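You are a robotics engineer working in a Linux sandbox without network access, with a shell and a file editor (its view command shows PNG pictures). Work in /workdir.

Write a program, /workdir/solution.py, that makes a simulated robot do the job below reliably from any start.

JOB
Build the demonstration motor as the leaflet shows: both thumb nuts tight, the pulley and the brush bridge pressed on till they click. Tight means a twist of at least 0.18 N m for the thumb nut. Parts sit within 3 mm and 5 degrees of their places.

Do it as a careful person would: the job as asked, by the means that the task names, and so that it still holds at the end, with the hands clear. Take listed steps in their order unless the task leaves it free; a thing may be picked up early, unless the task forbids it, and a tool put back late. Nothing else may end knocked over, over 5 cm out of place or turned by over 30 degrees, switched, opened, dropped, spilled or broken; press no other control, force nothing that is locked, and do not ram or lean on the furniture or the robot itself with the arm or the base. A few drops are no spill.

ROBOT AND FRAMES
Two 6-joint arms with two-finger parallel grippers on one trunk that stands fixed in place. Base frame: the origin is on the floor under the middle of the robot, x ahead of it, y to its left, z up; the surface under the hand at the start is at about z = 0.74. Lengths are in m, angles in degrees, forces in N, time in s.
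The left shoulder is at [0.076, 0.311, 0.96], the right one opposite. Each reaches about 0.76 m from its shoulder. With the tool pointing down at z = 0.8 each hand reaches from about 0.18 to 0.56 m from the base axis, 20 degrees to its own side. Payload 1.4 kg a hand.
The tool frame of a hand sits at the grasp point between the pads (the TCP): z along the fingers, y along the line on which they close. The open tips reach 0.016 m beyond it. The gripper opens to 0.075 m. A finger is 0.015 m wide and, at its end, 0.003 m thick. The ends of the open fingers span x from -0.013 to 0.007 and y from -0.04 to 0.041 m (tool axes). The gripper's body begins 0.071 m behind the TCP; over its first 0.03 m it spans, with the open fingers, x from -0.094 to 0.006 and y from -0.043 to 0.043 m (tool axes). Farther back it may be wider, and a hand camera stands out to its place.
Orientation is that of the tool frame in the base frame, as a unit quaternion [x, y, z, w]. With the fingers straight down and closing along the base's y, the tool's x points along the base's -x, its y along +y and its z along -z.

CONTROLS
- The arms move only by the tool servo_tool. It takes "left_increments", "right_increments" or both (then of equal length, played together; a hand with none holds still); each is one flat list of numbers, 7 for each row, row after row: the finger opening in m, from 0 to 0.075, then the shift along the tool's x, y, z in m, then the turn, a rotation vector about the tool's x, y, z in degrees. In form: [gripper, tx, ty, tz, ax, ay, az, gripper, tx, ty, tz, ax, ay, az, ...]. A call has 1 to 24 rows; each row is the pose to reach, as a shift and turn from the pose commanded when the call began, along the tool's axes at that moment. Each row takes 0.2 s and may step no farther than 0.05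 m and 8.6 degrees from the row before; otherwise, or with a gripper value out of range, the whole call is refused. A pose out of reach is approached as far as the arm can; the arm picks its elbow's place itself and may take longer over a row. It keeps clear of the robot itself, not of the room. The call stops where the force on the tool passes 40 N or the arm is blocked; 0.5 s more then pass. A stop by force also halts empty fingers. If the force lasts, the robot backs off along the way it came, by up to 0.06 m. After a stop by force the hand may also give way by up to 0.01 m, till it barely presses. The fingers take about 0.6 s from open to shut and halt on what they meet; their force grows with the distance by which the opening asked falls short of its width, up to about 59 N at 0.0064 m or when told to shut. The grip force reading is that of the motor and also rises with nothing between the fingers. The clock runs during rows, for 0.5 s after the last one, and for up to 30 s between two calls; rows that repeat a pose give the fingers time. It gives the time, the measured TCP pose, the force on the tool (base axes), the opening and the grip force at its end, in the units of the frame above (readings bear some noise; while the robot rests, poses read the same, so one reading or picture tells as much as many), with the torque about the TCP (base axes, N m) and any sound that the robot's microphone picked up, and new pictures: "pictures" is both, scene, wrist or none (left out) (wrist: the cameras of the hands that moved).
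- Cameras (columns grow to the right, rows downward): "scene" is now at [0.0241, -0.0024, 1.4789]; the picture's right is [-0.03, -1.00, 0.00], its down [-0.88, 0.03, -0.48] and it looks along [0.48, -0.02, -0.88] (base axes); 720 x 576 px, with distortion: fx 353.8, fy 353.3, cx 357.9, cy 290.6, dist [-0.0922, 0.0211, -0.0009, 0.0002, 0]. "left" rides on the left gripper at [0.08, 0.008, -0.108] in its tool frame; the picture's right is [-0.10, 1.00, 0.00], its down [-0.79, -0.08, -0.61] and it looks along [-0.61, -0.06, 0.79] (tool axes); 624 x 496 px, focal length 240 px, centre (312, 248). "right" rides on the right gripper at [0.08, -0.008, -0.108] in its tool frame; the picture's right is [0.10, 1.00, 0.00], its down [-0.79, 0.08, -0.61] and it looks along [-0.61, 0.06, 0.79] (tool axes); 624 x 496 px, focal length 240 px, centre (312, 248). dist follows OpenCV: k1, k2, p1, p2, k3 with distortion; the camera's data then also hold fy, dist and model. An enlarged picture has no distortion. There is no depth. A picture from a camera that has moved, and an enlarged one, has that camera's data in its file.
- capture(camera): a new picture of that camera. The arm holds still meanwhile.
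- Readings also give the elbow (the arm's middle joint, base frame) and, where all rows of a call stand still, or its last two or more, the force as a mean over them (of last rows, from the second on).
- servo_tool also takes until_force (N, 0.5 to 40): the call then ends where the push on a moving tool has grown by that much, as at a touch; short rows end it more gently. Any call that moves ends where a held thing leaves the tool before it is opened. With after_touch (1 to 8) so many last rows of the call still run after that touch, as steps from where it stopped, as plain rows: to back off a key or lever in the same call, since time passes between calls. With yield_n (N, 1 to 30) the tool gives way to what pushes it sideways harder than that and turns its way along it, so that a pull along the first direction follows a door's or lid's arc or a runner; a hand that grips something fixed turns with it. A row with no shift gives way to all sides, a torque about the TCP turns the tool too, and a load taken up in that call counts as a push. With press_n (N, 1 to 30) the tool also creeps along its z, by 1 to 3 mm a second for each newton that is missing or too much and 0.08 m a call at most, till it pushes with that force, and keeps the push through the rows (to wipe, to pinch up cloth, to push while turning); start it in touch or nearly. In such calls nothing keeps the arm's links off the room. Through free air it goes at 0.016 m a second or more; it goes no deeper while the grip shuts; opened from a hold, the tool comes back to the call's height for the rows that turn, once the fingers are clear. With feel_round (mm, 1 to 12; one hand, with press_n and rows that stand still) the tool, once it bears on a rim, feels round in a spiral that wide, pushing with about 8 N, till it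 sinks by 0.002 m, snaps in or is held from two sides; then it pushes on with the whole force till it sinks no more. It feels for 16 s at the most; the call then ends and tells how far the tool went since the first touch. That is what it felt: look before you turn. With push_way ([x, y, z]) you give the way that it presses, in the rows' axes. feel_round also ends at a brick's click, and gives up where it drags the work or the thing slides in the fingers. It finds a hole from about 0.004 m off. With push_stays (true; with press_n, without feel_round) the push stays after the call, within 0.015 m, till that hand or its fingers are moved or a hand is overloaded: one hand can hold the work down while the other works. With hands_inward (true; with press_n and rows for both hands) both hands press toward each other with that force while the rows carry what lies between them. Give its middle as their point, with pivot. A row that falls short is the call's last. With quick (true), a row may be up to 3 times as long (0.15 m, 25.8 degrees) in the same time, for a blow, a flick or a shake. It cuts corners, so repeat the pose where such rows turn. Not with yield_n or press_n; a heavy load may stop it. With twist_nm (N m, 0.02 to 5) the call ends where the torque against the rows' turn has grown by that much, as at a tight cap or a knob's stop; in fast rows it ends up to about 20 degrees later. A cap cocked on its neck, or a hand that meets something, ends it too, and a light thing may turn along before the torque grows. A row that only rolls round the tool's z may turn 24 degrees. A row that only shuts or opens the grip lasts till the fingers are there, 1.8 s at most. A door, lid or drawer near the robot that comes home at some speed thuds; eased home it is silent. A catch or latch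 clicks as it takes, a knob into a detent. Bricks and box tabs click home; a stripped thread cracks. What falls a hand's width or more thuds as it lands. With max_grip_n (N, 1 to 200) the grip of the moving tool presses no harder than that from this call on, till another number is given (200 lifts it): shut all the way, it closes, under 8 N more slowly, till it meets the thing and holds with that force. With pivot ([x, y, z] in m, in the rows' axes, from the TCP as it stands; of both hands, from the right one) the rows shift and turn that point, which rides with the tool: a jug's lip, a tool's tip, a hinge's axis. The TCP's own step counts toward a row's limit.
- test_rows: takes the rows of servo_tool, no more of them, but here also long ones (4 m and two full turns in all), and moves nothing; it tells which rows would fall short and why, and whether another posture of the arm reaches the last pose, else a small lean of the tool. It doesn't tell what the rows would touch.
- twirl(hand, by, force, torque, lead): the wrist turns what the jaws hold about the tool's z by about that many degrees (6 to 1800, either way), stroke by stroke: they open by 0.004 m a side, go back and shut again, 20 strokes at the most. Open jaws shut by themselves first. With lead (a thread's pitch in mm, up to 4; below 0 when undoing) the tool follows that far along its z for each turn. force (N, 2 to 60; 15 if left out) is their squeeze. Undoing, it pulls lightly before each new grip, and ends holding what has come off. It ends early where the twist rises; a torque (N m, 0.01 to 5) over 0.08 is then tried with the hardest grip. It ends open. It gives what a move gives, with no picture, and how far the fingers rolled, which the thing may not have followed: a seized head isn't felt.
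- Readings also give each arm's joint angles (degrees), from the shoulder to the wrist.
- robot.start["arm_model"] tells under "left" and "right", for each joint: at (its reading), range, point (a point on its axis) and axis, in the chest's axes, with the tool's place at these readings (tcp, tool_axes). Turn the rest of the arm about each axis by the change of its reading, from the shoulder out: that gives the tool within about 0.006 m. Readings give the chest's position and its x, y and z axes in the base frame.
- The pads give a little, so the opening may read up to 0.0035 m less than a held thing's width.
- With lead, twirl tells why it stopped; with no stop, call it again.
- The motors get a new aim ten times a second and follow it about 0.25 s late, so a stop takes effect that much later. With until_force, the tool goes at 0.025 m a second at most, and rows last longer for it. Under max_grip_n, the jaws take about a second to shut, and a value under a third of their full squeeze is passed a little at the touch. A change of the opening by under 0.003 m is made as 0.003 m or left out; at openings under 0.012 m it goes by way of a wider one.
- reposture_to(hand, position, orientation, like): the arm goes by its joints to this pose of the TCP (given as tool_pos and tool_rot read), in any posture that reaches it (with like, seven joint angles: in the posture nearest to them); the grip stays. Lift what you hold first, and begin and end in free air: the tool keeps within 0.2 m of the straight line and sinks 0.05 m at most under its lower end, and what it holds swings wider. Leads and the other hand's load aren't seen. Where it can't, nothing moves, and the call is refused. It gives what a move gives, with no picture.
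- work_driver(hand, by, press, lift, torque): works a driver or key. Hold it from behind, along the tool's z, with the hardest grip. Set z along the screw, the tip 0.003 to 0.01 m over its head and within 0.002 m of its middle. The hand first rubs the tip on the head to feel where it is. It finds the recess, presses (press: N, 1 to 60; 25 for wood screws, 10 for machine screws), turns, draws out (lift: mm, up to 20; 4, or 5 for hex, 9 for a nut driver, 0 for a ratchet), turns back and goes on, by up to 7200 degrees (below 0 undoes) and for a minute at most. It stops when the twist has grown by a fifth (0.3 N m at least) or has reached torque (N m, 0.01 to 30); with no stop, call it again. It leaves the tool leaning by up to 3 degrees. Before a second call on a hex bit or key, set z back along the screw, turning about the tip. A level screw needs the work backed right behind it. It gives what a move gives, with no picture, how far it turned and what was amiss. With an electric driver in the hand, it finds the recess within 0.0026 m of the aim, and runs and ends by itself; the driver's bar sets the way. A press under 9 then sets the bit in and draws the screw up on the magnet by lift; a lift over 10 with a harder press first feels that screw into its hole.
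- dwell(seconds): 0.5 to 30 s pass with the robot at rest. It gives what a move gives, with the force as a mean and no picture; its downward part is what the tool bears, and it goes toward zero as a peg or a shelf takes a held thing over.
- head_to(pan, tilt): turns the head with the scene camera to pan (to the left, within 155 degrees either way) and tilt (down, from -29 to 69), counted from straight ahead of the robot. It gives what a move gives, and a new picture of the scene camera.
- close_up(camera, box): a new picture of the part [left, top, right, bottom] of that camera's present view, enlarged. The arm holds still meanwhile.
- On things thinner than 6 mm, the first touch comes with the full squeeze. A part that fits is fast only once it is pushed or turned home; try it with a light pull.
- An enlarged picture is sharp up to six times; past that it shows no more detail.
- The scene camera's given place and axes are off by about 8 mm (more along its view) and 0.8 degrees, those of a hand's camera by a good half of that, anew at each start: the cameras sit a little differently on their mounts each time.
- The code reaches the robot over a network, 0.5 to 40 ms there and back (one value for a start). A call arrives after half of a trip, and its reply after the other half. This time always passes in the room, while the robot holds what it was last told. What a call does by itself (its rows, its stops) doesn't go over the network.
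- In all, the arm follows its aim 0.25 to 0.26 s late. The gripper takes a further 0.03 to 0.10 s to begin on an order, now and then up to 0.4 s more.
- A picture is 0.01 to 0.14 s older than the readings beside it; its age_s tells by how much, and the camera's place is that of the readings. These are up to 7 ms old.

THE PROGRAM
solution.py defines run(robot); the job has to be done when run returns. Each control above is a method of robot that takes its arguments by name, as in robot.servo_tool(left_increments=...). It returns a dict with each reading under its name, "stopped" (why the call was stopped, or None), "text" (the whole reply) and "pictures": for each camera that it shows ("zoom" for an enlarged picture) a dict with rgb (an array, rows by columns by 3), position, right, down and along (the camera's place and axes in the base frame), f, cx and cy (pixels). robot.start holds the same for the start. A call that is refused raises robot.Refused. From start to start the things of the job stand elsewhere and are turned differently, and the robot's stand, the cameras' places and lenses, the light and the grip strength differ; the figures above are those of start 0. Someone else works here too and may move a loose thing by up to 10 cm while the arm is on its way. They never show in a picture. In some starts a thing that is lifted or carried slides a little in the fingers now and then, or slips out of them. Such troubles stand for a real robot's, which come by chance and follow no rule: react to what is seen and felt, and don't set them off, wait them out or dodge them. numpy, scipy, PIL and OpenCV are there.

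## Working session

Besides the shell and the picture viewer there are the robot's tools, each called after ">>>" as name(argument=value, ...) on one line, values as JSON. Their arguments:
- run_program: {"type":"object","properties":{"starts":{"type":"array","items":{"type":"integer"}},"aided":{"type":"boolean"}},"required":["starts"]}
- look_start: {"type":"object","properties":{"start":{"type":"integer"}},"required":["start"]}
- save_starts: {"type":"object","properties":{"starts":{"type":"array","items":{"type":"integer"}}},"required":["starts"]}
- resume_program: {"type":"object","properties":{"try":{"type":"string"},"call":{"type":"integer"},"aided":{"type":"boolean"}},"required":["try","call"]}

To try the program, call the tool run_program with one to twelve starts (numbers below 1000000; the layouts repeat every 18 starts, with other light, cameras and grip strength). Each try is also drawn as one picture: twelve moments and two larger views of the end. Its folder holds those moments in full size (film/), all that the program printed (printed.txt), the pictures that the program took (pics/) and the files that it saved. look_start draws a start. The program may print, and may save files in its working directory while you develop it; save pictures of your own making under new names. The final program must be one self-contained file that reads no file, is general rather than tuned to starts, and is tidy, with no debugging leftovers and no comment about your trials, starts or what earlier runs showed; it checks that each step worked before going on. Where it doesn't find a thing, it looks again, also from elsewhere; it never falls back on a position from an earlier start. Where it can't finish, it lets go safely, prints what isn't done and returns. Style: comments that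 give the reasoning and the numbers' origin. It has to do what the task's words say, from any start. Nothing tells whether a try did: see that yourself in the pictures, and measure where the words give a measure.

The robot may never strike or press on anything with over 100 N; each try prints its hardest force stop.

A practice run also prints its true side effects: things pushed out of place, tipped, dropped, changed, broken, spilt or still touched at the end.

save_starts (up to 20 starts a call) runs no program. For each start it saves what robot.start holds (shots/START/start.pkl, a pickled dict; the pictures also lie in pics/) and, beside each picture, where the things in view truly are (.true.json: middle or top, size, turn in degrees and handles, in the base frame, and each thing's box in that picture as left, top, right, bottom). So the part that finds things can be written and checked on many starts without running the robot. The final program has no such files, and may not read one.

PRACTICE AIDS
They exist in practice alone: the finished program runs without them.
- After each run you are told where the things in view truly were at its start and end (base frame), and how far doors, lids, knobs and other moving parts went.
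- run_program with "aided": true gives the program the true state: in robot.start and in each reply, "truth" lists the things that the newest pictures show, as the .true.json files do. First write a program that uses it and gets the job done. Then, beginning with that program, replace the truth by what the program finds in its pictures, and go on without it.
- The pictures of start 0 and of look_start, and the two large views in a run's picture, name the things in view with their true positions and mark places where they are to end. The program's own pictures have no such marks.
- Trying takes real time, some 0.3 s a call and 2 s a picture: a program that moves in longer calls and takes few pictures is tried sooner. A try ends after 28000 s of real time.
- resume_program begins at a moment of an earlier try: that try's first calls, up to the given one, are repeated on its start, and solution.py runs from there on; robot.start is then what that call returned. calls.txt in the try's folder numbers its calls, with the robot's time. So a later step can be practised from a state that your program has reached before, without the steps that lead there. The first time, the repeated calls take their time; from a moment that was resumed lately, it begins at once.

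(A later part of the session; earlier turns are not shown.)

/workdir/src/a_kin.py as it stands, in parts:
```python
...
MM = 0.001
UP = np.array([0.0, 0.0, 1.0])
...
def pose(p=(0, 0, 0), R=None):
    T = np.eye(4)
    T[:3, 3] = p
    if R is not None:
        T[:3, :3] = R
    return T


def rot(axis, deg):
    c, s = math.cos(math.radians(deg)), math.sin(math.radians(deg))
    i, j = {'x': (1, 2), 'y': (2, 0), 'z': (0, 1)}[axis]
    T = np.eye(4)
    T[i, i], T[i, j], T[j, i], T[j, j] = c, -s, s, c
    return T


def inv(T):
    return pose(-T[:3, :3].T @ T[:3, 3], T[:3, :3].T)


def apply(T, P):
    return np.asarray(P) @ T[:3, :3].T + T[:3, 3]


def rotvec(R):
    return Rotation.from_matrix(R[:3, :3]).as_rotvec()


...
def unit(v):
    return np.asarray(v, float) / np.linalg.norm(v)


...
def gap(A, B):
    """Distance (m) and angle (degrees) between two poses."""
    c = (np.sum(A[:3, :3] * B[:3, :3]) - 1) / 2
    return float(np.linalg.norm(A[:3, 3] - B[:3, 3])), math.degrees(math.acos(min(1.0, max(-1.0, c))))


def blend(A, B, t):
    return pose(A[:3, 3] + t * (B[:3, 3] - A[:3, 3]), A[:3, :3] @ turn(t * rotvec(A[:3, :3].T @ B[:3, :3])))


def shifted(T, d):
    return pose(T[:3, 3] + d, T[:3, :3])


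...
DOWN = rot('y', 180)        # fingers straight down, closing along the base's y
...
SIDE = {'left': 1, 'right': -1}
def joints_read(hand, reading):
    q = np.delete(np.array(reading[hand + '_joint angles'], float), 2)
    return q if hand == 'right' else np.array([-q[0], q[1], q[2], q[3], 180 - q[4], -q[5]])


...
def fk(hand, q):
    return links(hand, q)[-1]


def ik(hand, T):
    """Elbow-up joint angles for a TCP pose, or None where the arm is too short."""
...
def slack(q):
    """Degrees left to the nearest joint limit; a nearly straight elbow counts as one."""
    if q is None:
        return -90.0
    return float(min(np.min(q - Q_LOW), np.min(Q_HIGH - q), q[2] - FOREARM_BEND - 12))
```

```bash
cd /workdir; ls runs; for d in runs/00[3-6]*; do head -1 $d/printed.txt; tail -6 $d/printed.txt; done; cat runs/003*/printed.txt
```

```text
002_start0
003_start0
003_start1
003_start2
003_start3
/workdir/runs/003_start0 2 1798223017.3320258
head pan, tilt: [-1.9, 61.3] 4.568047523498535
7.112762689590454
3.23 times; it has an f, cx and cy of its own 8.35766053199768
3.35 times; it has an f, cx and cy of its own 9.57867956161499
3.20 times; it has an f, cx and cy of its own 10.690221309661865
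1798223028.022222
/workdir/runs/003_start1 2 1798223016.804359
head pan, tilt: [-9.0, 50.7] 4.441433668136597
7.000020980834961
3.47 times; it has an f, cx and cy of its own 8.162142992019653
3.60 times; it has an f, cx and cy of its own 9.414552450180054
3.46 times; it has an f, cx and cy of its own 10.614367246627808
1798223027.4187052
/workdir/runs/003_start2 2 1798223016.2588573
head pan, tilt: [0.1, 56.2] 4.420259237289429
6.867433786392212
2.98 times; it has an f, cx and cy of its own 8.121690034866333
3.08 times; it has an f, cx and cy of its own 9.381280660629272
2.96 times; it has an f, cx and cy of its own 10.530975103378296
1798223026.7897441
/workdir/runs/003_start3 2 1798223017.0798008
head pan, tilt: [-3.4, 68.8] 4.268705606460571
6.686146020889282
3.55 times; it has an f, cx and cy of its own 7.915589094161987
3.67 times; it has an f, cx and cy of its own 9.143197774887085
3.51 times; it has an f, cx and cy of its own 10.32325267791748
1798223027.403043
/workdir/runs/003_start0 2 1798223017.3320258
time_s: 4.6
left_tool_pos: [0.1837, 0.5161, 0.9967]
left_tool_rot: [-0.496, 0.868, 0.003, -0.004]
left_ft_force: [-0.2, -0.7, 0.4]
left_mean force: [-0.42, -0.76, -1.25]
left_torque: [0.03, 0.0, 0.0]
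left_grip_width: 0.0749
left_finger_force: 0.0
left_joint angles: [-59.8, 4.7, 0.0, 95.8, 79.6, 90.5, -0.4]
left_elbow: [0.0812, 0.336, 1.223]
right_tool_pos: [0.1867, -0.5176, 0.9978]
right_tool_rot: [0.502, 0.865, -0.003, -0.002]
right_ft_force: [0.1, 1.0, -0.1]
right_mean force: [-0.09, 0.2, -0.08]
right_torque: [0.0, 0.02, -0.01]
right_grip_width: 0.0749
right_finger_force: 0.1
right_joint angles: [-59.6, 5.2, 0.0, 95.1, 79.7, 90.4, 0.6]
right_elbow: [0.0819, -0.338, 1.2228]
left joints allow a turn about the tool's z of: [120.0, -120.0]
right joints allow a turn about the tool's z of: [120.0, -120.0]
chest position: [-0.0001, 0.0001, 0.9602]
chest axes: [[1.0, 0.0, 0.0], [0.0, 1.0, 0.0], [0.0, 0.0, 1.0]]
head pan, tilt: [-1.9, 61.3] 4.568047523498535
7.112762689590454
3.23 times; it has an f, cx and cy of its own 8.35766053199768
3.35 times; it has an f, cx and cy of its own 9.57867956161499
3.20 times; it has an f, cx and cy of its own 10.690221309661865
1798223028.022222
/workdir/runs/003_start1 2 1798223016.804359
time_s: 4.6
left_tool_pos: [0.1871, 0.5204, 0.9983]
left_tool_rot: [-0.502, 0.865, 0.003, 0.002]
left_ft_force: [1.2, 0.8, 0.5]
left_mean force: [0.82, 1.09, 0.52]
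left_torque: [0.01, 0.01, 0.05]
left_grip_width: 0.075
left_finger_force: 0.1
left_joint angles: [-59.9, 5.5, 0.0, 94.6, 79.6, 90.2, 0.2]
left_elbow: [0.083, 0.339, 1.2231]
right_tool_pos: [0.1871, -0.5196, 0.9972]
right_tool_rot: [0.501, 0.866, -0.001, -0.002]
right_ft_force: [0.8, -1.0, 0.7]
right_mean force: [0.67, -0.17, 0.23]
right_torque: [-0.02, 0.02, 0.0]
right_grip_width: 0.075
right_finger_force: 0.1
right_joint angles: [-59.9, 5.7, 0.0, 94.8, 79.6, 90.2, 0.3]
right_elbow: [0.0829, -0.3399, 1.2231]
left joints allow a turn about the tool's z of: [120.0, -120.0]
right joints allow a turn about the tool's z of: [120.0, -120.0]
chest position: [0.0001, 0.0002, 0.9599]
chest axes: [[1.0, 0.0, 0.0], [0.0, 1.0, 0.0], [0.0, 0.0, 1.0]]
head pan, tilt: [-9.0, 50.7] 4.441433668136597
7.000020980834961
3.47 times; it has an f, cx and cy of its own 8.162142992019653
3.60 times; it has an f, cx and cy of its own 9.414552450180054
3.46 times; it has an f, cx and cy of its own 10.614367246627808
1798223027.4187052
/workdir/runs/003_start2 2 1798223016.2588573
time_s: 4.6
left_tool_pos: [0.1872, 0.5195, 0.9973]
left_tool_rot: [-0.5, 0.866, 0.001, -0.002]
left_ft_force: [0.8, 1.1, 0.4]
left_mean force: [0.34, 0.96, 0.04]
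left_torque: [0.0, 0.0, 0.03]
left_grip_width: 0.0751
left_finger_force: 0.1
left_joint angles: [-59.8, 5.8, 0.0, 94.6, 79.8, 90.2, 0.2]
left_elbow: [0.0829, 0.34, 1.223]
right_tool_pos: [0.1871, -0.5171, 0.9985]
right_tool_rot: [0.496, 0.868, 0.001, -0.005]
right_ft_force: [-0.1, -0.5, 0.0]
right_mean force: [0.4, -1.09, 0.26]
right_torque: [0.0, 0.01, -0.01]
right_grip_width: 0.0751
right_finger_force: 0.1
right_joint angles: [-59.6, 5.6, 0.0, 94.6, 80.2, 90.2, 0.0]
right_elbow: [0.083, -0.339, 1.2229]
left joints allow a turn about the tool's z of: [120.0, -120.0]
right joints allow a turn about the tool's z of: [120.0, -120.0]
chest position: [-0.0, -0.0001, 0.9599]
chest axes: [[1.0, 0.0, 0.0], [0.0, 1.0, 0.0], [0.0, 0.0, 1.0]]
head pan, tilt: [0.1, 56.2] 4.420259237289429
6.867433786392212
2.98 times; it has an f, cx and cy of its own 8.121690034866333
3.08 times; it has an f, cx and cy of its own 9.381280660629272
2.96 times; it has an f, cx and cy of its own 10.530975103378296
1798223026.7897441
/workdir/runs/003_start3 2 1798223017.0798008
time_s: 4.6
left_tool_pos: [0.1847, 0.5161, 0.9991]
left_tool_rot: [-0.495, 0.869, 0.002, -0.001]
left_ft_force: [-0.3, -0.8, 0.1]
left_mean force: [-0.7, -1.52, -0.78]
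left_torque: [0.03, -0.01, -0.04]
left_grip_width: 0.0751
left_finger_force: 0.1
left_joint angles: [-59.7, 4.7, 0.0, 95.4, 79.9, 90.3, -0.5]
left_elbow: [0.081, 0.336, 1.223]
right_tool_pos: [0.1879, -0.5188, 0.997]
right_tool_rot: [0.499, 0.866, -0.002, -0.001]
right_ft_force: [-0.1, 0.2, 0.0]
right_mean force: [0.01, -0.66, 0.11]
right_torque: [-0.02, -0.02, -0.04]
right_grip_width: 0.0751
right_finger_force: 0.0
right_joint angles: [-59.6, 5.5, 0.0, 95.0, 79.5, 90.2, 0.3]
right_elbow: [0.0829, -0.3389, 1.2231]
left joints allow a turn about the tool's z of: [120.0, -120.0]
right joints allow a turn about the tool's z of: [120.0, -120.0]
chest position: [0.0001, -0.0001, 0.9599]
chest axes: [[1.0, 0.0, 0.0], [0.0, 1.0, 0.0], [0.0, 0.0, 1.0]]
head pan, tilt: [-3.4, 68.8] 4.268705606460571
6.686146020889282
3.55 times; it has an f, cx and cy of its own 7.915589094161987
3.67 times; it has an f, cx and cy of its own 9.143197774887085
3.51 times; it has an f, cx and cy of its own 10.32325267791748
1798223027.403043
```

```bash
cd /workdir; cat > exp/h.py <<'EOF'
import time, os, pickle
np.set_printoptions(precision=4, suppress=True, linewidth=170)
LOG=open('log.txt','w')
def log(*a): print(*a,file=LOG,flush=True)
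CAM={'left':pose((0.08,0.008,-0.1086),np.array([[-0.097,0.9953,0],[-0.787,-0.0767,-0.612],[-0.609,-0.0594,0.791]]).T),
     'right':pose((0.08,-0.008,-0.1086),np.array([[0.097,0.9953,0],[-0.787,0.0767,-0.612],[-0.609,0.0594,0.791]]).T)}
class H:
    def __init__(s,robot):
        s.robot=robot; s.r=robot.start; s.cmd={h:s.tool(h) for h in SIDE}; s.g={h:0.075 for h in SIDE}; s.n=0; s.truth=robot.start.get('truth'); s.shots=[]
    def tool(s,h): return pose(s.r[h+'_tool_pos'],Rotation.from_quat(s.r[h+'_tool_rot']).as_matrix())
    def rows(s,h,Ts,g=None):
        out=[]
        for T in Ts:
            D=inv(s.cmd[h])@T; out+=[s.g[h] if g is None else g,*D[:3,3],*np.degrees(rotvec(D))]
        return [float(v) for v in out]
    def play(s,paths,**kw):
        n=max(len(p) for p in paths.values())
        for i in range(0,n,24):
            a={}
            for h,p in paths.items():
                p=(list(p)+[p[-1]]*n)[:n][i:i+24]; a[h+'_increments']=s.rows(h,p); s.cmd[h]=p[-1]
            s.r=s.robot.servo_tool(**a,**kw)
            if s.r['stopped']: log('STOP',s.r['stopped']); break
        return s.r
    def jpath(s,h,T):
        q0=ik(h,s.cmd[h]); q1=ik(h,T) if T.ndim==2 else T
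        assert slack(q1)>0,(q1,)
        for n in range(1,80):
            P=[fk(h,q0+(q1-q0)*i/n) for i in range(n+1)]
            if all(d<0.04 and a<8 for d,a in (gap(A,B) for A,B in zip(P,P[1:]))): return P[1:]+[P[-1]]
    def line(s,h,T,step=0.02):
        d,a=gap(s.cmd[h],T); n=max(1,int(np.ceil(max(d/step,a/7))))
        return [blend(s.cmd[h],T,i/n) for i in range(1,n+1)]
    def go(s,h,T,**kw): return s.play({h:s.jpath(h,T)},**kw)
    def park(s,hs=('left','right')): s.play({h:s.jpath(h,np.array([60*SIDE[h],5,95,80,90,0.])) for h in hs})
    def grip(s,h,g,**kw):
        s.g[h]=g; return s.play({h:[s.cmd[h]]},**kw)
    def keep(s,p,tag):
        from PIL import Image
        Image.fromarray(p['rgb']).save(f'{tag}.png')
        d={k:v for k,v in p.items() if k!='rgb'}; d['r']={k:v for k,v in s.r.items() if k not in('pictures',)}
        pickle.dump(d,open(f'{tag}.pkl','wb'))
    def cap(s,c,tag):
        r=s.robot.capture(camera=c); p=r['pictures'][c]; s.keep(p,tag); return p
    def zoom(s,c,P,half,tag):
        if c=='scene':
            p=s.scene; T=pose(p['position'],np.array([p['right'],p['down'],p['along']]).T); f,cx,cy,k,W,Hh=p['f'],p['cx'],p['cy'],p['dist'][0],720,576
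        else: T=s.tool(c)@CAM[c]; f,cx,cy,k,W,Hh=239.7,312,248,0,624,496
        X=apply(inv(T),P); x=X[:2]/X[2]; u=np.array([cx,cy])+f*x*(1+k*x@x); w=f*half/X[2]
        box=[max(0,int(u[0]-w)),max(0,int(u[1]-w)),min(W,int(u[0]+w)),min(Hh,int(u[1]+w))]
        r=s.robot.close_up(camera=c,box=box); p=r['pictures']['zoom']; s.keep(p,tag); log(tag,box,p['rgb'].shape,r['text']); return p
    def head(s,pan=0,tilt=60):
        s.r=s.robot.head_to(pan=pan,tilt=tilt); s.scene=s.r['pictures']['scene']; s.keep(s.scene,'scene')
    def thing(s,name,i=0): return [t for t in s.truth if t['name']==name][i]
def down(p,yaw=0,tilt=0): return pose(p)@rot('z',yaw)@DOWN@rot('y',tilt)
def viewpose(h,P,yaw,back,tilt=0,off=0.0):
    T=down((0,0,0),yaw,tilt); C=T@CAM[h]; d=unit(C[:3,2]-off*C[:3,1])
    return shifted(T,np.array(P)-d*back-C[:3,3])
EOF
cat > exp/e2.py <<'EOF'
def run(robot):
    b=H(robot); b.park(); b.head()
    B=b.thing('motor base'); Tb=pose((*B['centre'][:2],0.74))@rot('z',B['yaw'])
    for i,x in enumerate((-0.07,0.07)): b.zoom('scene',apply(Tb,(x,0,0.04)),0.11,f'sbase{i}')
    for k,(yaw,tilt) in enumerate(((25,0),(115,0),(65,20),(25,-25))):
        P=apply(Tb,(0,0,0.03)); T=viewpose('right',P,yaw,0.26,tilt,0.3)
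        if slack(ik('right',T))<0: log('no',k,ik('right',T)); continue
        b.go('right',T); b.cap('right',f'base{k}')
        b.zoom('right',P,0.15,f'base{k}z')
        for i,x in enumerate((-0.06,0.065)): b.zoom('right',apply(Tb,(x,0,0.05)),0.06,f'base{k}z{i}')
    for nm,yaw,tilt,half in (('armature',0,0,0.105),('armature',-60,0,0.105),('blue magnet',70,0,0.06),('red magnet',20,0,0.06),('pulley',30,10,0.03),('brush bridge',30,10,0.06),('brush bridge',-60,10,0.06)):
        P=b.thing(nm)['centre']; T=viewpose('right',P,yaw,0.24,tilt,0.3)
        if slack(ik('right',T))<0: log('no',nm,ik('right',T)); continue
        b.go('right',T); b.zoom('right',P,half,f'{nm[:4]}{yaw}')
    b.park()
    for nm,i,yaw,tilt,half in (('bearing post',0,0,0,0.05),('bearing post',1,-20,10,0.05),('bearing bar',1,0,0,0.04),('thumb nut',0,0,0,0.03)):
        P=b.thing(nm,i)['centre']; T=viewpose('left',P,yaw,0.21,tilt,0.3)
        if slack(ik('left',T))<0: log('no',nm,ik('left',T)); continue
        b.go('left',T); b.zoom('left',P,half,f'{nm[-4:].strip()}{i}')
    # small steps
    b.go('left',down((0.38,0.1,0.87)))
    for ax in range(3):
        for st in [0.5]*8+[-0.5]*12:
            d=np.zeros(3); d[ax]=st*MM
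            b.play({'left':[shifted(b.cmd['left'],d)]})
            D=b.tool('left')
            log('step',ax,st,(b.cmd['left'][:3,3]-(0.38,0.1,0.87))*1000,(D[:3,3]-(0.38,0.1,0.87))*1000,np.degrees(rotvec(D@inv(b.cmd['left']))).round(2),b.r['left_ft_force'],b.r['time_s'])
    for g in (0.075,0.05,0.025,0.0):
        b.grip('left',g); b.cap('left',f'g{int(g*1000)}'); b.zoom('left',b.tool('left')[:3,3],0.05,f'gz{int(g*1000)}'); log(g,b.r['left_grip_width'],b.r['left_finger_force'],b.r['time_s'])
EOF
cat src/a_kin.py exp/h.py exp/e2.py > solution.py
```

```text
(no output)
```

>>> run_program(starts=[0], aided=true)

```text
start 0: the program ran to its end; ended at 92 s after 107 calls; force stops 0; side effects: none; picture: runs/004_start0/film.png
truly, at the start (base frame, m): motor base middle [0.413, -0.038, 0.785], turned 25.0 degrees; bearing post middle [0.325, 0.225, 0.773], turned 40.0 degrees; bearing bar middle [0.572, 0.262, 0.752], turned 141.0 degrees; bearing post middle [0.532, 0.169, 0.773], turned 141.0 degrees; bearing bar middle [0.453, 0.199, 0.752], turned -51.0 degrees; armature middle [0.327, -0.321, 0.776], turned 1.0 degrees; red magnet middle [0.403, -0.223, 0.781], turned -59.0 degrees; blue magnet middle [0.392, -0.351, 0.781], turned 8.0 degrees; thumb nut middle [0.457, 0.347, 0.753], turned 64.0 degrees; thumb nut middle [0.381, 0.19, 0.753], turned -25.0 degrees; pulley middle [0.566, -0.208, 0.747], turned 11.0 degrees; brush bridge middle [0.528, -0.424, 0.752], turned -51.0 degrees; armature board middle [0.397, -0.32, 0.759], turned -89.0 degrees; bearing board middle [0.443, 0.26, 0.743], turned -93.0 degrees
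truly, at the end (base frame, m): motor base middle [0.413, -0.038, 0.785], turned 25.0 degrees; bearing post middle [0.325, 0.225, 0.773], turned 40.0 degrees; bearing bar middle [0.572, 0.262, 0.752], turned 141.0 degrees; bearing post middle [0.532, 0.169, 0.773], turned 141.0 degrees; bearing bar middle [0.453, 0.199, 0.752], turned -51.0 degrees; armature middle [0.327, -0.321, 0.776], turned 1.0 degrees; red magnet middle [0.403, -0.223, 0.781], turned -59.0 degrees; blue magnet middle [0.392, -0.351, 0.781], turned 8.0 degrees; thumb nut middle [0.457, 0.347, 0.753], turned 64.0 degrees; thumb nut middle [0.381, 0.19, 0.753], turned -25.0 degrees; pulley middle [0.566, -0.208, 0.747], turned 11.0 degrees; brush bridge middle [0.528, -0.424, 0.752], turned -51.0 degrees; bearing board middle [0.443, 0.26, 0.743], turned -93.0 degrees; armature board middle [0.397, -0.32, 0.759], turned -89.0 degrees; motor leaflet middle [0.759, -0.1, 0.873], turned -87.0 degrees
```

```bash
cd /workdir; cat runs/004_start0/log.txt | cut -c1-150
```

```text
sbase0 [338, 271, 439, 373] (579, 720, 3) 5.61 times; it has an f, cx and cy of its own
sbase1 [314, 226, 408, 320] (579, 720, 3) 6.12 times; it has an f, cx and cy of its own
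base0z [168, 35, 452, 319] (496, 624, 3) 1.75 times; it has an f, cx and cy of its own
base0z0 [245, 45, 388, 188] (496, 624, 3) 3.47 times; it has an f, cx and cy of its own
base0z1 [252, 186, 356, 290] (496, 624, 3) 4.77 times; it has an f, cx and cy of its own
base1z [163, 33, 455, 325] (496, 624, 3) 1.70 times; it has an f, cx and cy of its own
base1z0 [309, 130, 432, 253] (496, 624, 3) 4.03 times; it has an f, cx and cy of its own
base1z1 [177, 118, 304, 245] (496, 624, 3) 3.91 times; it has an f, cx and cy of its own
no 2 None
base3z [165, 36, 453, 324] (496, 624, 3) 1.72 times; it has an f, cx and cy of its own
base3z0 [238, 67, 391, 221] (496, 624, 3) 3.22 times; it has an f, cx and cy of its own
base3z1 [256, 181, 352, 278] (496, 624, 3) 5.11 times; it has an f, cx and cy of its own
arma0 [203, 63, 425, 286] (496, 624, 3) 2.22 times; it has an f, cx and cy of its own
arma-60 [201, 63, 423, 285] (496, 624, 3) 2.23 times; it has an f, cx and cy of its own
blue70 [249, 114, 373, 239] (496, 624, 3) 3.97 times; it has an f, cx and cy of its own
red 20 [250, 114, 375, 239] (496, 624, 3) 3.97 times; it has an f, cx and cy of its own
no pulley None
no brush bridge None
no brush bridge None
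post0 [254, 111, 373, 229] (496, 624, 3) 4.20 times; it has an f, cx and cy of its own
no bearing post None
bar1 [269, 129, 363, 223] (496, 624, 3) 5.28 times; it has an f, cx and cy of its own
nut0 [278, 140, 350, 211] (496, 624, 3) 6.99 times; it has an f, cx and cy of its own
step 0 0.5 [ 0.5 -0.   0. ] [-0.9 -0.9 -4.3] [-0.46  0.69 -0.  ] [-0.8, 1.0, -0.2] 42.9
step 0 0.5 [ 1. -0.  0.] [-0.7 -0.8 -4.2] [-0.46  0.69 -0.  ] [0.4, 0.3, -0.7] 43.6
step 0 0.5 [ 1.5 -0.   0. ] [-0.9 -0.9 -4.2] [-0.46  0.69 -0.11] [0.1, -0.6, -0.1] 44.3
step 0 0.5 [ 2. -0.  0.] [-0.8 -0.8 -4.1] [-0.46  0.69 -0.  ] [0.2, -0.1, -1.2] 45.1
step 0 0.5 [ 2.5 -0.   0. ] [-0.9 -0.4 -4.1] [-0.46  0.8  -0.  ] [-0.5, 0.4, -0.5] 45.8
step 0 0.5 [ 3. -0.  0.] [-0.8 -0.4 -4. ] [-0.46  0.8  -0.  ] [-1.1, -0.6, -1.2] 46.5
step 0 0.5 [ 3.5 -0.   0. ] [ 0.1 -0.5 -3.4] [-0.46  0.69  0.11] [-1.2, 0.5, -0.9] 47.3
step 0 0.5 [ 4. -0.  0.] [ 0.2 -0.5 -3.3] [-0.46  0.69  0.11] [-0.2, 0.6, -0.3] 48.0
step 0 -0.5 [ 3.5 -0.   0. ] [ 0.2 -0.5 -3.3] [-0.46  0.69  0.11] [-1.0, 1.1, -0.9] 48.7
step 0 -0.5 [ 3. -0.  0.] [ 0.3 -0.6 -3.3] [-0.46  0.69  0.11] [0.2, -0.1, -0.2] 49.5
step 0 -0.5 [ 2.5 -0.   0. ] [-0.3 -1.2 -3.2] [-0.46  0.69 -0.  ] [0.7, 0.1, -0.8] 50.2
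step 0 -0.5 [ 2. -0.  0.] [ 0.  -0.9 -3.2] [-0.46  0.57 -0.  ] [0.3, -0.1, 0.2] 50.9
step 0 -0.5 [ 1.5 -0.   0. ] [-0.1 -1.1 -3.1] [-0.46  0.57 -0.  ] [0.6, 0.4, 0.2] 51.7
step 0 -0.5 [ 1. -0.  0.] [-0.1 -1.1 -3.1] [-0.46  0.57 -0.  ] [1.7, 0.8, -0.3] 52.4
step 0 -0.5 [ 0.5 -0.   0. ] [-0.1 -1.1 -3.1] [-0.46  0.57 -0.  ] [1.3, -1.6, -0.6] 53.1
step 0 -0.5 [ 0. -0.  0.] [-0.3 -1.4 -3.1] [-0.46  0.57 -0.11] [2.7, -0.6, 0.3] 53.9
step 0 -0.5 [-0.5 -0.   0. ] [-0.3 -1.4 -3.1] [-0.46  0.57 -0.11] [0.7, -0.4, 0.2] 54.6
step 0 -0.5 [-1. -0.  0.] [-1.8 -0.7 -3.4] [-0.46  0.69 -0.11] [1.1, -0.7, 0.4] 55.3
step 0 -0.5 [-1.5 -0.   0. ] [-1.9 -0.7 -3.5] [-0.46  0.69 -0.11] [1.4, -1.1, 0.0] 56.1
step 0 -0.5 [-2. -0.  0.] [-2.  -0.7 -3.6] [-0.46  0.8  -0.11] [1.9, -1.0, -0.3] 56.8
step 1 0.5 [-2.   0.5  0. ] [-2.1 -0.7 -3.6] [-0.46  0.8  -0.11] [2.0, -1.1, -0.2] 57.5
step 1 0.5 [-2.  1.  0.] [-2.1 -0.7 -3.6] [-0.46  0.8  -0.11] [0.8, -1.4, 0.3] 58.3
step 1 0.5 [-2.   1.5  0. ] [-3.1  0.2 -3.8] [-0.34  0.92 -0.11] [1.3, -1.3, 0.1] 59.0
step 1 0.5 [-2.  2.  0.] [-2.7  0.7 -2.9] [-0.46  0.8  -0.  ] [-0.3, 0.1, -0.1] 59.7
step 1 0.5 [-2.   2.5  0. ] [-2.8  0.6 -2.8] [-0.46  0.8  -0.  ] [0.8, -0.7, -0.2] 60.5
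step 1 0.5 [-2.  3.  0.] [-2.7  0.8 -2.7] [-0.46  0.8  -0.  ] [1.8, -0.1, -1.1] 61.2
step 1 0.5 [-2.   3.5  0. ] [-3.1  1.6 -2.8] [-0.46  0.8   0.11] [1.6, -1.9, -0.1] 61.9
step 1 0.5 [-2.  4.  0.] [-3.1  1.6 -2.8] [-0.46  0.8   0.11] [0.9, -0.1, 0.9] 62.7
step 1 -0.5 [-2.   3.5  0. ] [-3.2  1.7 -2.8] [-0.46  0.8   0.11] [1.2, -0.6, 0.9] 63.4
step 1 -0.5 [-2.  3.  0.] [-3.4  1.6 -2.8] [-0.34  0.8   0.11] [0.7, -0.5, -0.5] 64.1
step 1 -0.5 [-2.   2.5  0. ] [-3.5  1.2 -2.9] [-0.34  0.8  -0.  ] [1.4, -1.1, 0.3] 64.9
step 1 -0.5 [-2.  2.  0.] [-3.5  1.2 -3. ] [-0.34  0.92 -0.  ] [0.0, -1.0, -0.7] 65.6
step 1 -0.5 [-2.   1.5  0. ] [-3.5  1.2 -2.9] [-0.34  0.8  -0.  ] [-0.7, -1.1, -0.5] 66.3
step 1 -0.5 [-2.  1.  0.] [-3.7  0.8 -2.9] [-0.34  0.8  -0.  ] [0.5, -0.3, 1.6] 67.1
step 1 -0.5 [-2.   0.5  0. ] [-4.   0.5 -2.7] [-0.34  0.8  -0.11] [-0.1, 0.3, -0.5] 67.8
step 1 -0.5 [-2. -0.  0.] [-4.3  0.1 -2.6] [-0.34  0.8  -0.11] [0.6, 0.0, -0.4] 68.5
step 1 -0.5 [-2.  -0.5  0. ] [-4.1  0.3 -2.6] [-0.34  0.8  -0.11] [-0.4, 0.8, 0.2] 69.3
step 1 -0.5 [-2. -1.  0.] [-4.2  0.  -2.6] [-0.34  0.8  -0.  ] [-0.1, 0.4, -0.3] 70.0
step 1 -0.5 [-2.  -1.5  0. ] [-4.5 -0.5 -2.6] [-0.34  0.8  -0.  ] [-1.0, 1.0, -0.5] 70.8
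step 1 -0.5 [-2. -2.  0.] [-4.5 -0.5 -2.5] [-0.34  0.8  -0.  ] [0.0, 0.3, 0.0] 71.5
step 2 0.5 [-2.  -2.   0.5] [-4.5 -0.6 -2.5] [-0.34  0.8  -0.  ] [-0.2, 0.0, -1.2] 72.2
step 2 0.5 [-2. -2.  1.] [-4.4 -0.6 -2.4] [-0.34  0.8  -0.  ] [0.7, -0.1, -0.6] 73.0
step 2 0.5 [-2.  -2.   1.5] [-4.5 -0.5 -2.3] [-0.34  0.8  -0.  ] [-0.2, 0.1, -0.1] 73.7
step 2 0.5 [-2. -2.  2.] [-4.5 -0.6 -2.3] [-0.34  0.8  -0.  ] [-0.9, -0.1, -0.6] 74.4
step 2 0.5 [-2.  -2.   2.5] [-4.5 -0.6 -2.2] [-0.34  0.8  -0.  ] [-0.3, 0.0, -0.4] 75.2
step 2 0.5 [-2. -2.  3.] [-4.1 -0.9 -1.1] [-0.34  0.8  -0.  ] [0.0, 1.5, -0.1] 75.9
step 2 0.5 [-2.  -2.   3.5] [-4.1 -0.9 -1. ] [-0.46  0.8  -0.  ] [-0.4, 0.0, -1.3] 76.6
step 2 0.5 [-2. -2.  4.] [-4.5 -0.7 -0.7] [-0.34  0.92 -0.  ] [1.0, 0.4, -0.9] 77.4
step 2 -0.5 [-2.  -2.   3.5] [-4.3 -0.7 -0.7] [-0.34  0.92 -0.  ] [-1.2, 1.2, -0.3] 78.1
step 2 -0.5 [-2. -2.  3.] [-4.3 -0.8 -0.7] [-0.34  0.8  -0.  ] [-0.2, 0.9, -0.6] 78.8
step 2 -0.5 [-2.  -2.   2.5] [-4.2 -0.9 -0.7] [-0.34  0.8  -0.  ] [-0.2, 0.8, -1.2] 79.6
step 2 -0.5 [-2. -2.  2.] [-4.2 -0.9 -0.6] [-0.34  0.8  -0.  ] [0.4, 0.6, 0.2] 80.3
step 2 -0.5 [-2.  -2.   1.5] [-4.2 -1.  -0.7] [-0.34  0.8  -0.  ] [0.0, -1.2, 0.2] 81.0
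step 2 -0.5 [-2. -2.  1.] [-4.2 -1.1 -0.7] [-0.34  0.8  -0.  ] [0.3, 0.2, 0.6] 81.8
step 2 -0.5 [-2.  -2.   0.5] [-4.1 -1.2 -0.7] [-0.34  0.8  -0.  ] [0.6, 0.6, -1.1] 82.5
step 2 -0.5 [-2. -2.  0.] [-4.1 -1.2 -0.7] [-0.34  0.69 -0.  ] [0.2, -0.5, 0.5] 83.2
step 2 -0.5 [-2.  -2.  -0.5] [-3.6 -1.6 -0.8] [-0.34  0.57 -0.  ] [-0.2, -0.1, -1.2] 84.0
step 2 -0.5 [-2. -2. -1.] [-3.5 -1.4 -0.8] [-0.34  0.57 -0.  ] [0.7, -0.1, 0.5] 84.7
step 2 -0.5 [-2.  -2.  -1.5] [-2.9 -1.7 -1.1] [-0.46  0.46 -0.  ] [-0.3, -0.2, 0.2] 85.4
step 2 -0.5 [-2. -2. -2.] [-2.9 -1.9 -1.1] [-0.46  0.46 -0.  ] [-0.1, -0.6, -0.1] 86.2
gz75 [222, 154, 400, 331] (496, 624, 3) 2.80 times; it has an f, cx and cy of its own
0.075 0.0749 0.0 86.9
gz50 [222, 154, 400, 331] (496, 624, 3) 2.80 times; it has an f, cx and cy of its own
0.05 0.0499 0.0 88.3
gz25 [222, 154, 400, 331] (496, 624, 3) 2.80 times; it has an f, cx and cy of its own
0.025 0.025 0.1 89.8
gz0 [222, 154, 400, 331] (496, 624, 3) 2.80 times; it has an f, cx and cy of its own
0.0 0.0 45.9 91.2
```

```bash
cd /workdir; cat > exp/mont.py <<'EOF'
import sys, glob
from PIL import Image, ImageDraw
def mont(files,out,cols=3,w=624):
    ims=[Image.open(f).convert('RGB') for f in files]
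    ims=[i.resize((w,int(i.height*w/i.width)),Image.LANCZOS) if i.width!=w else i for i in ims]
    h=max(i.height for i in ims); W=Image.new('RGB',(w*min(cols,len(ims)),h*((len(ims)+cols-1)//cols)))
    for k,i in enumerate(ims):
        ImageDraw.Draw(i).text((3,3),files[k].split('/')[-1][:-4],fill=(255,255,0)); W.paste(i,(w*(k%cols),h*(k//cols)))
    W.save(out)
if __name__=='__main__': mont(sys.argv[4:],sys.argv[1],int(sys.argv[2]),int(sys.argv[3]))
EOF
cd runs/004_start0; python3 ../../exp/mont.py /tmp/a.png 3 624 base0z.png base0z0.png base0z1.png base1z.png base1z0.png base1z1.png; python3 ../../exp/mont.py /tmp/b.png 3 624 arma0.png arma-60.png blue70.png post0.png bar1.png nut0.png;  python3 ../../exp/mont.py /tmp/c.png 3 624 g75.png g25.png g0.png gz75.png gz25.png gz0.png
```

```text
(no output)
```

View /tmp/a.png

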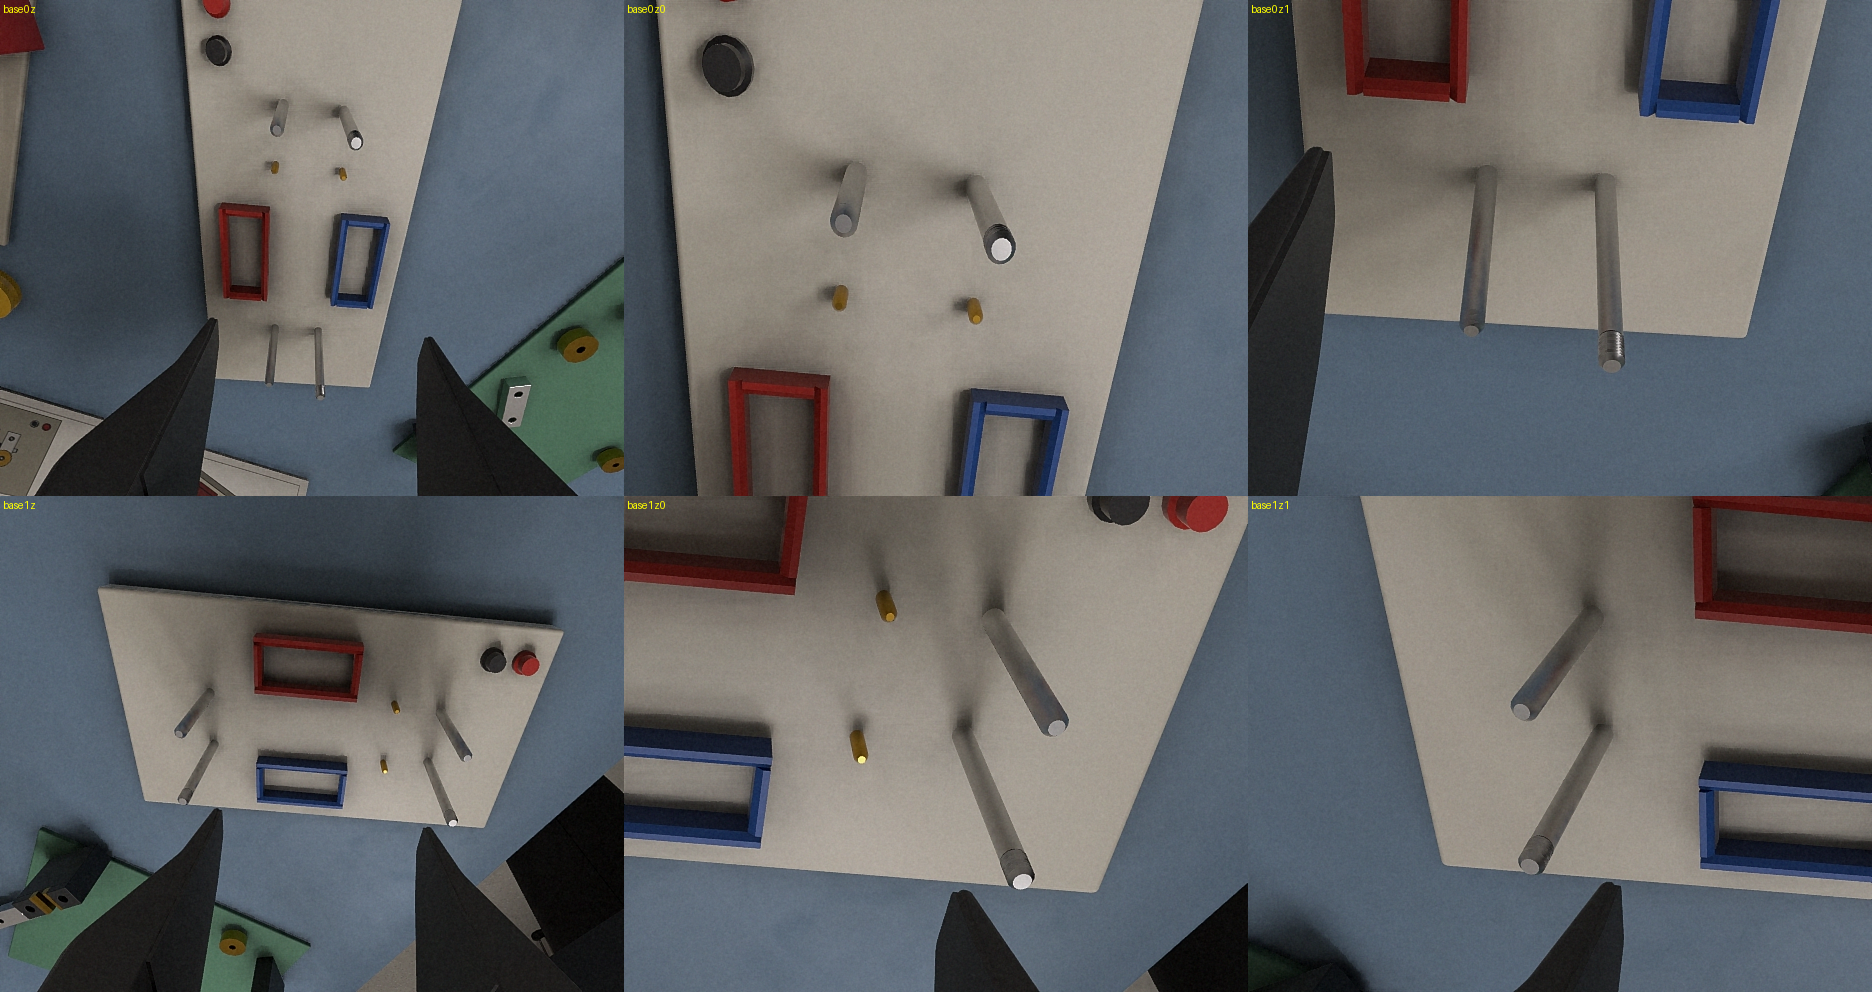

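View /tmp/b.png

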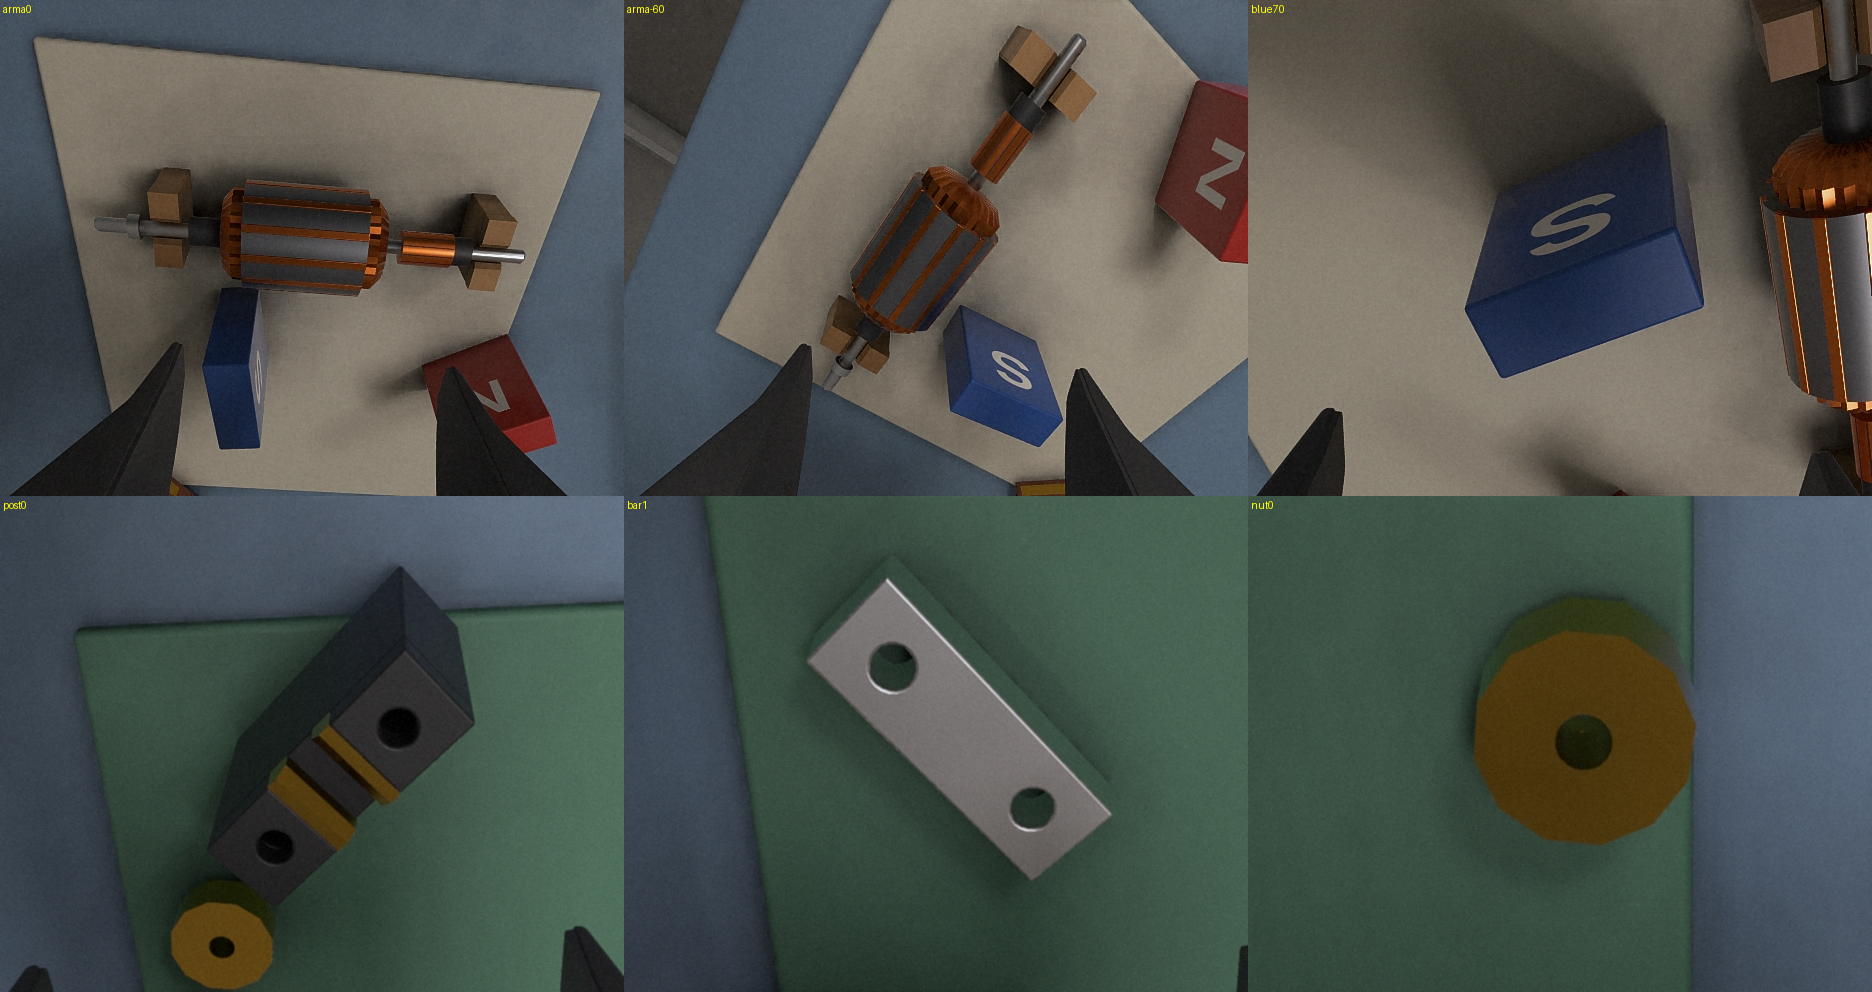

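View /tmp/c.png

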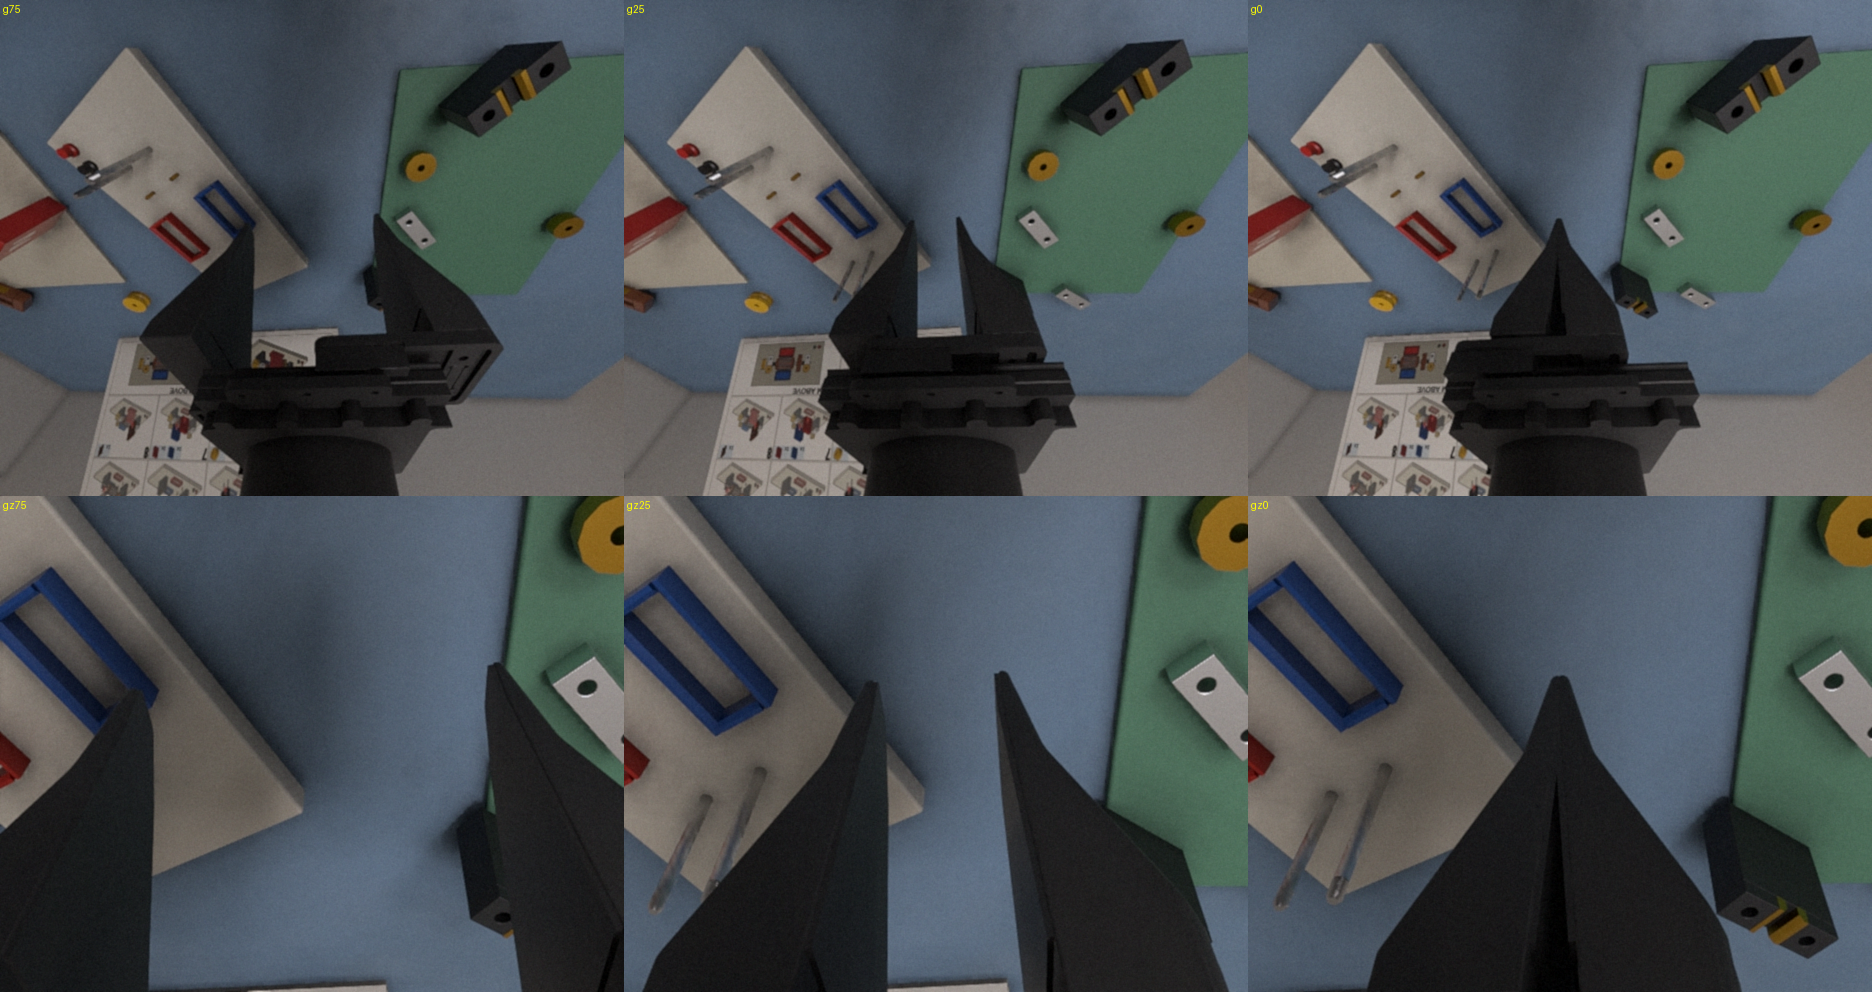

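```bash
cd /workdir; cat > exp/e3.py <<'EOF'
def run(robot):
    b=H(robot); b.park(); b.head(); b.truth=b.r['truth']
    for i,y in enumerate((0.22,-0.3)): b.zoom('scene',(0.41,y,0.76),0.33,f'over{i}')
    for i,t in enumerate(b.truth):
        if 'board' in t['name'] or 'leaf' in t['name']: continue
        b.zoom('scene',t['centre'],0.15 if 'base' in t['name'] else 0.11,f't{i}')
    B=b.thing('motor base'); h='right' if B['centre'][1]<0.01 else 'left'
    c=np.array([*B['centre'][:2],0.9]); o=np.array([0.06,0.3*SIDE[h],0.9]); d=unit(c-o); c=o+d*min(np.linalg.norm(c-o),0.43)
    T0=down(c,np.degrees(np.arctan2(d[1],d[0])))
    b.go(h,T0); rng=np.random.default_rng(int(B['yaw'])+200); n=0
    for mode in ('dith','dith2','uni','uniz'):
        for k in range(6):
            T=shifted(T0,rng.uniform(-2,2,3)*MM); q=ik(h,T)
            if mode=='dith': P=[fk(h,q+np.array([1,1,-1,1,1,1])*a*(-1)**i) for i,a in enumerate(np.linspace(1.0,0,12))]
            if mode=='dith2': P=[fk(h,q+np.array([1,1,-1,1.5,1.5,1.5])*a*(-1)**(i//2)) for i,a in enumerate(np.repeat(np.linspace(0.8,0,8),2))]
            if mode=='uni': P=[fk(h,q+np.array([1,-1,-1,1.5,1.5,1.5])*a) for a in (1.5,1.5,1.0,0.5,0)]
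            if mode=='uniz': P=[fk(h,ik(h,shifted(T,UP*a*0.012))+np.array([1,0,0,0,0,0])*a) for a in (1.2,1.2,0.8,0.4,0)]
            b.play({h:P}); D=b.tool(h)
            log(mode,((D[:3,3]-T[:3,3])*1000).round(1),np.degrees(rotvec(D@inv(T))).round(2),(joints_read(h,b.r)-q).round(2))
            if k<3: b.zoom(h,(*B['centre'][:2],0.76),0.13,f'w{n}'); n+=1
EOF
cat src/a_kin.py exp/h.py exp/e3.py > solution.py
```

```text
(no output)
```

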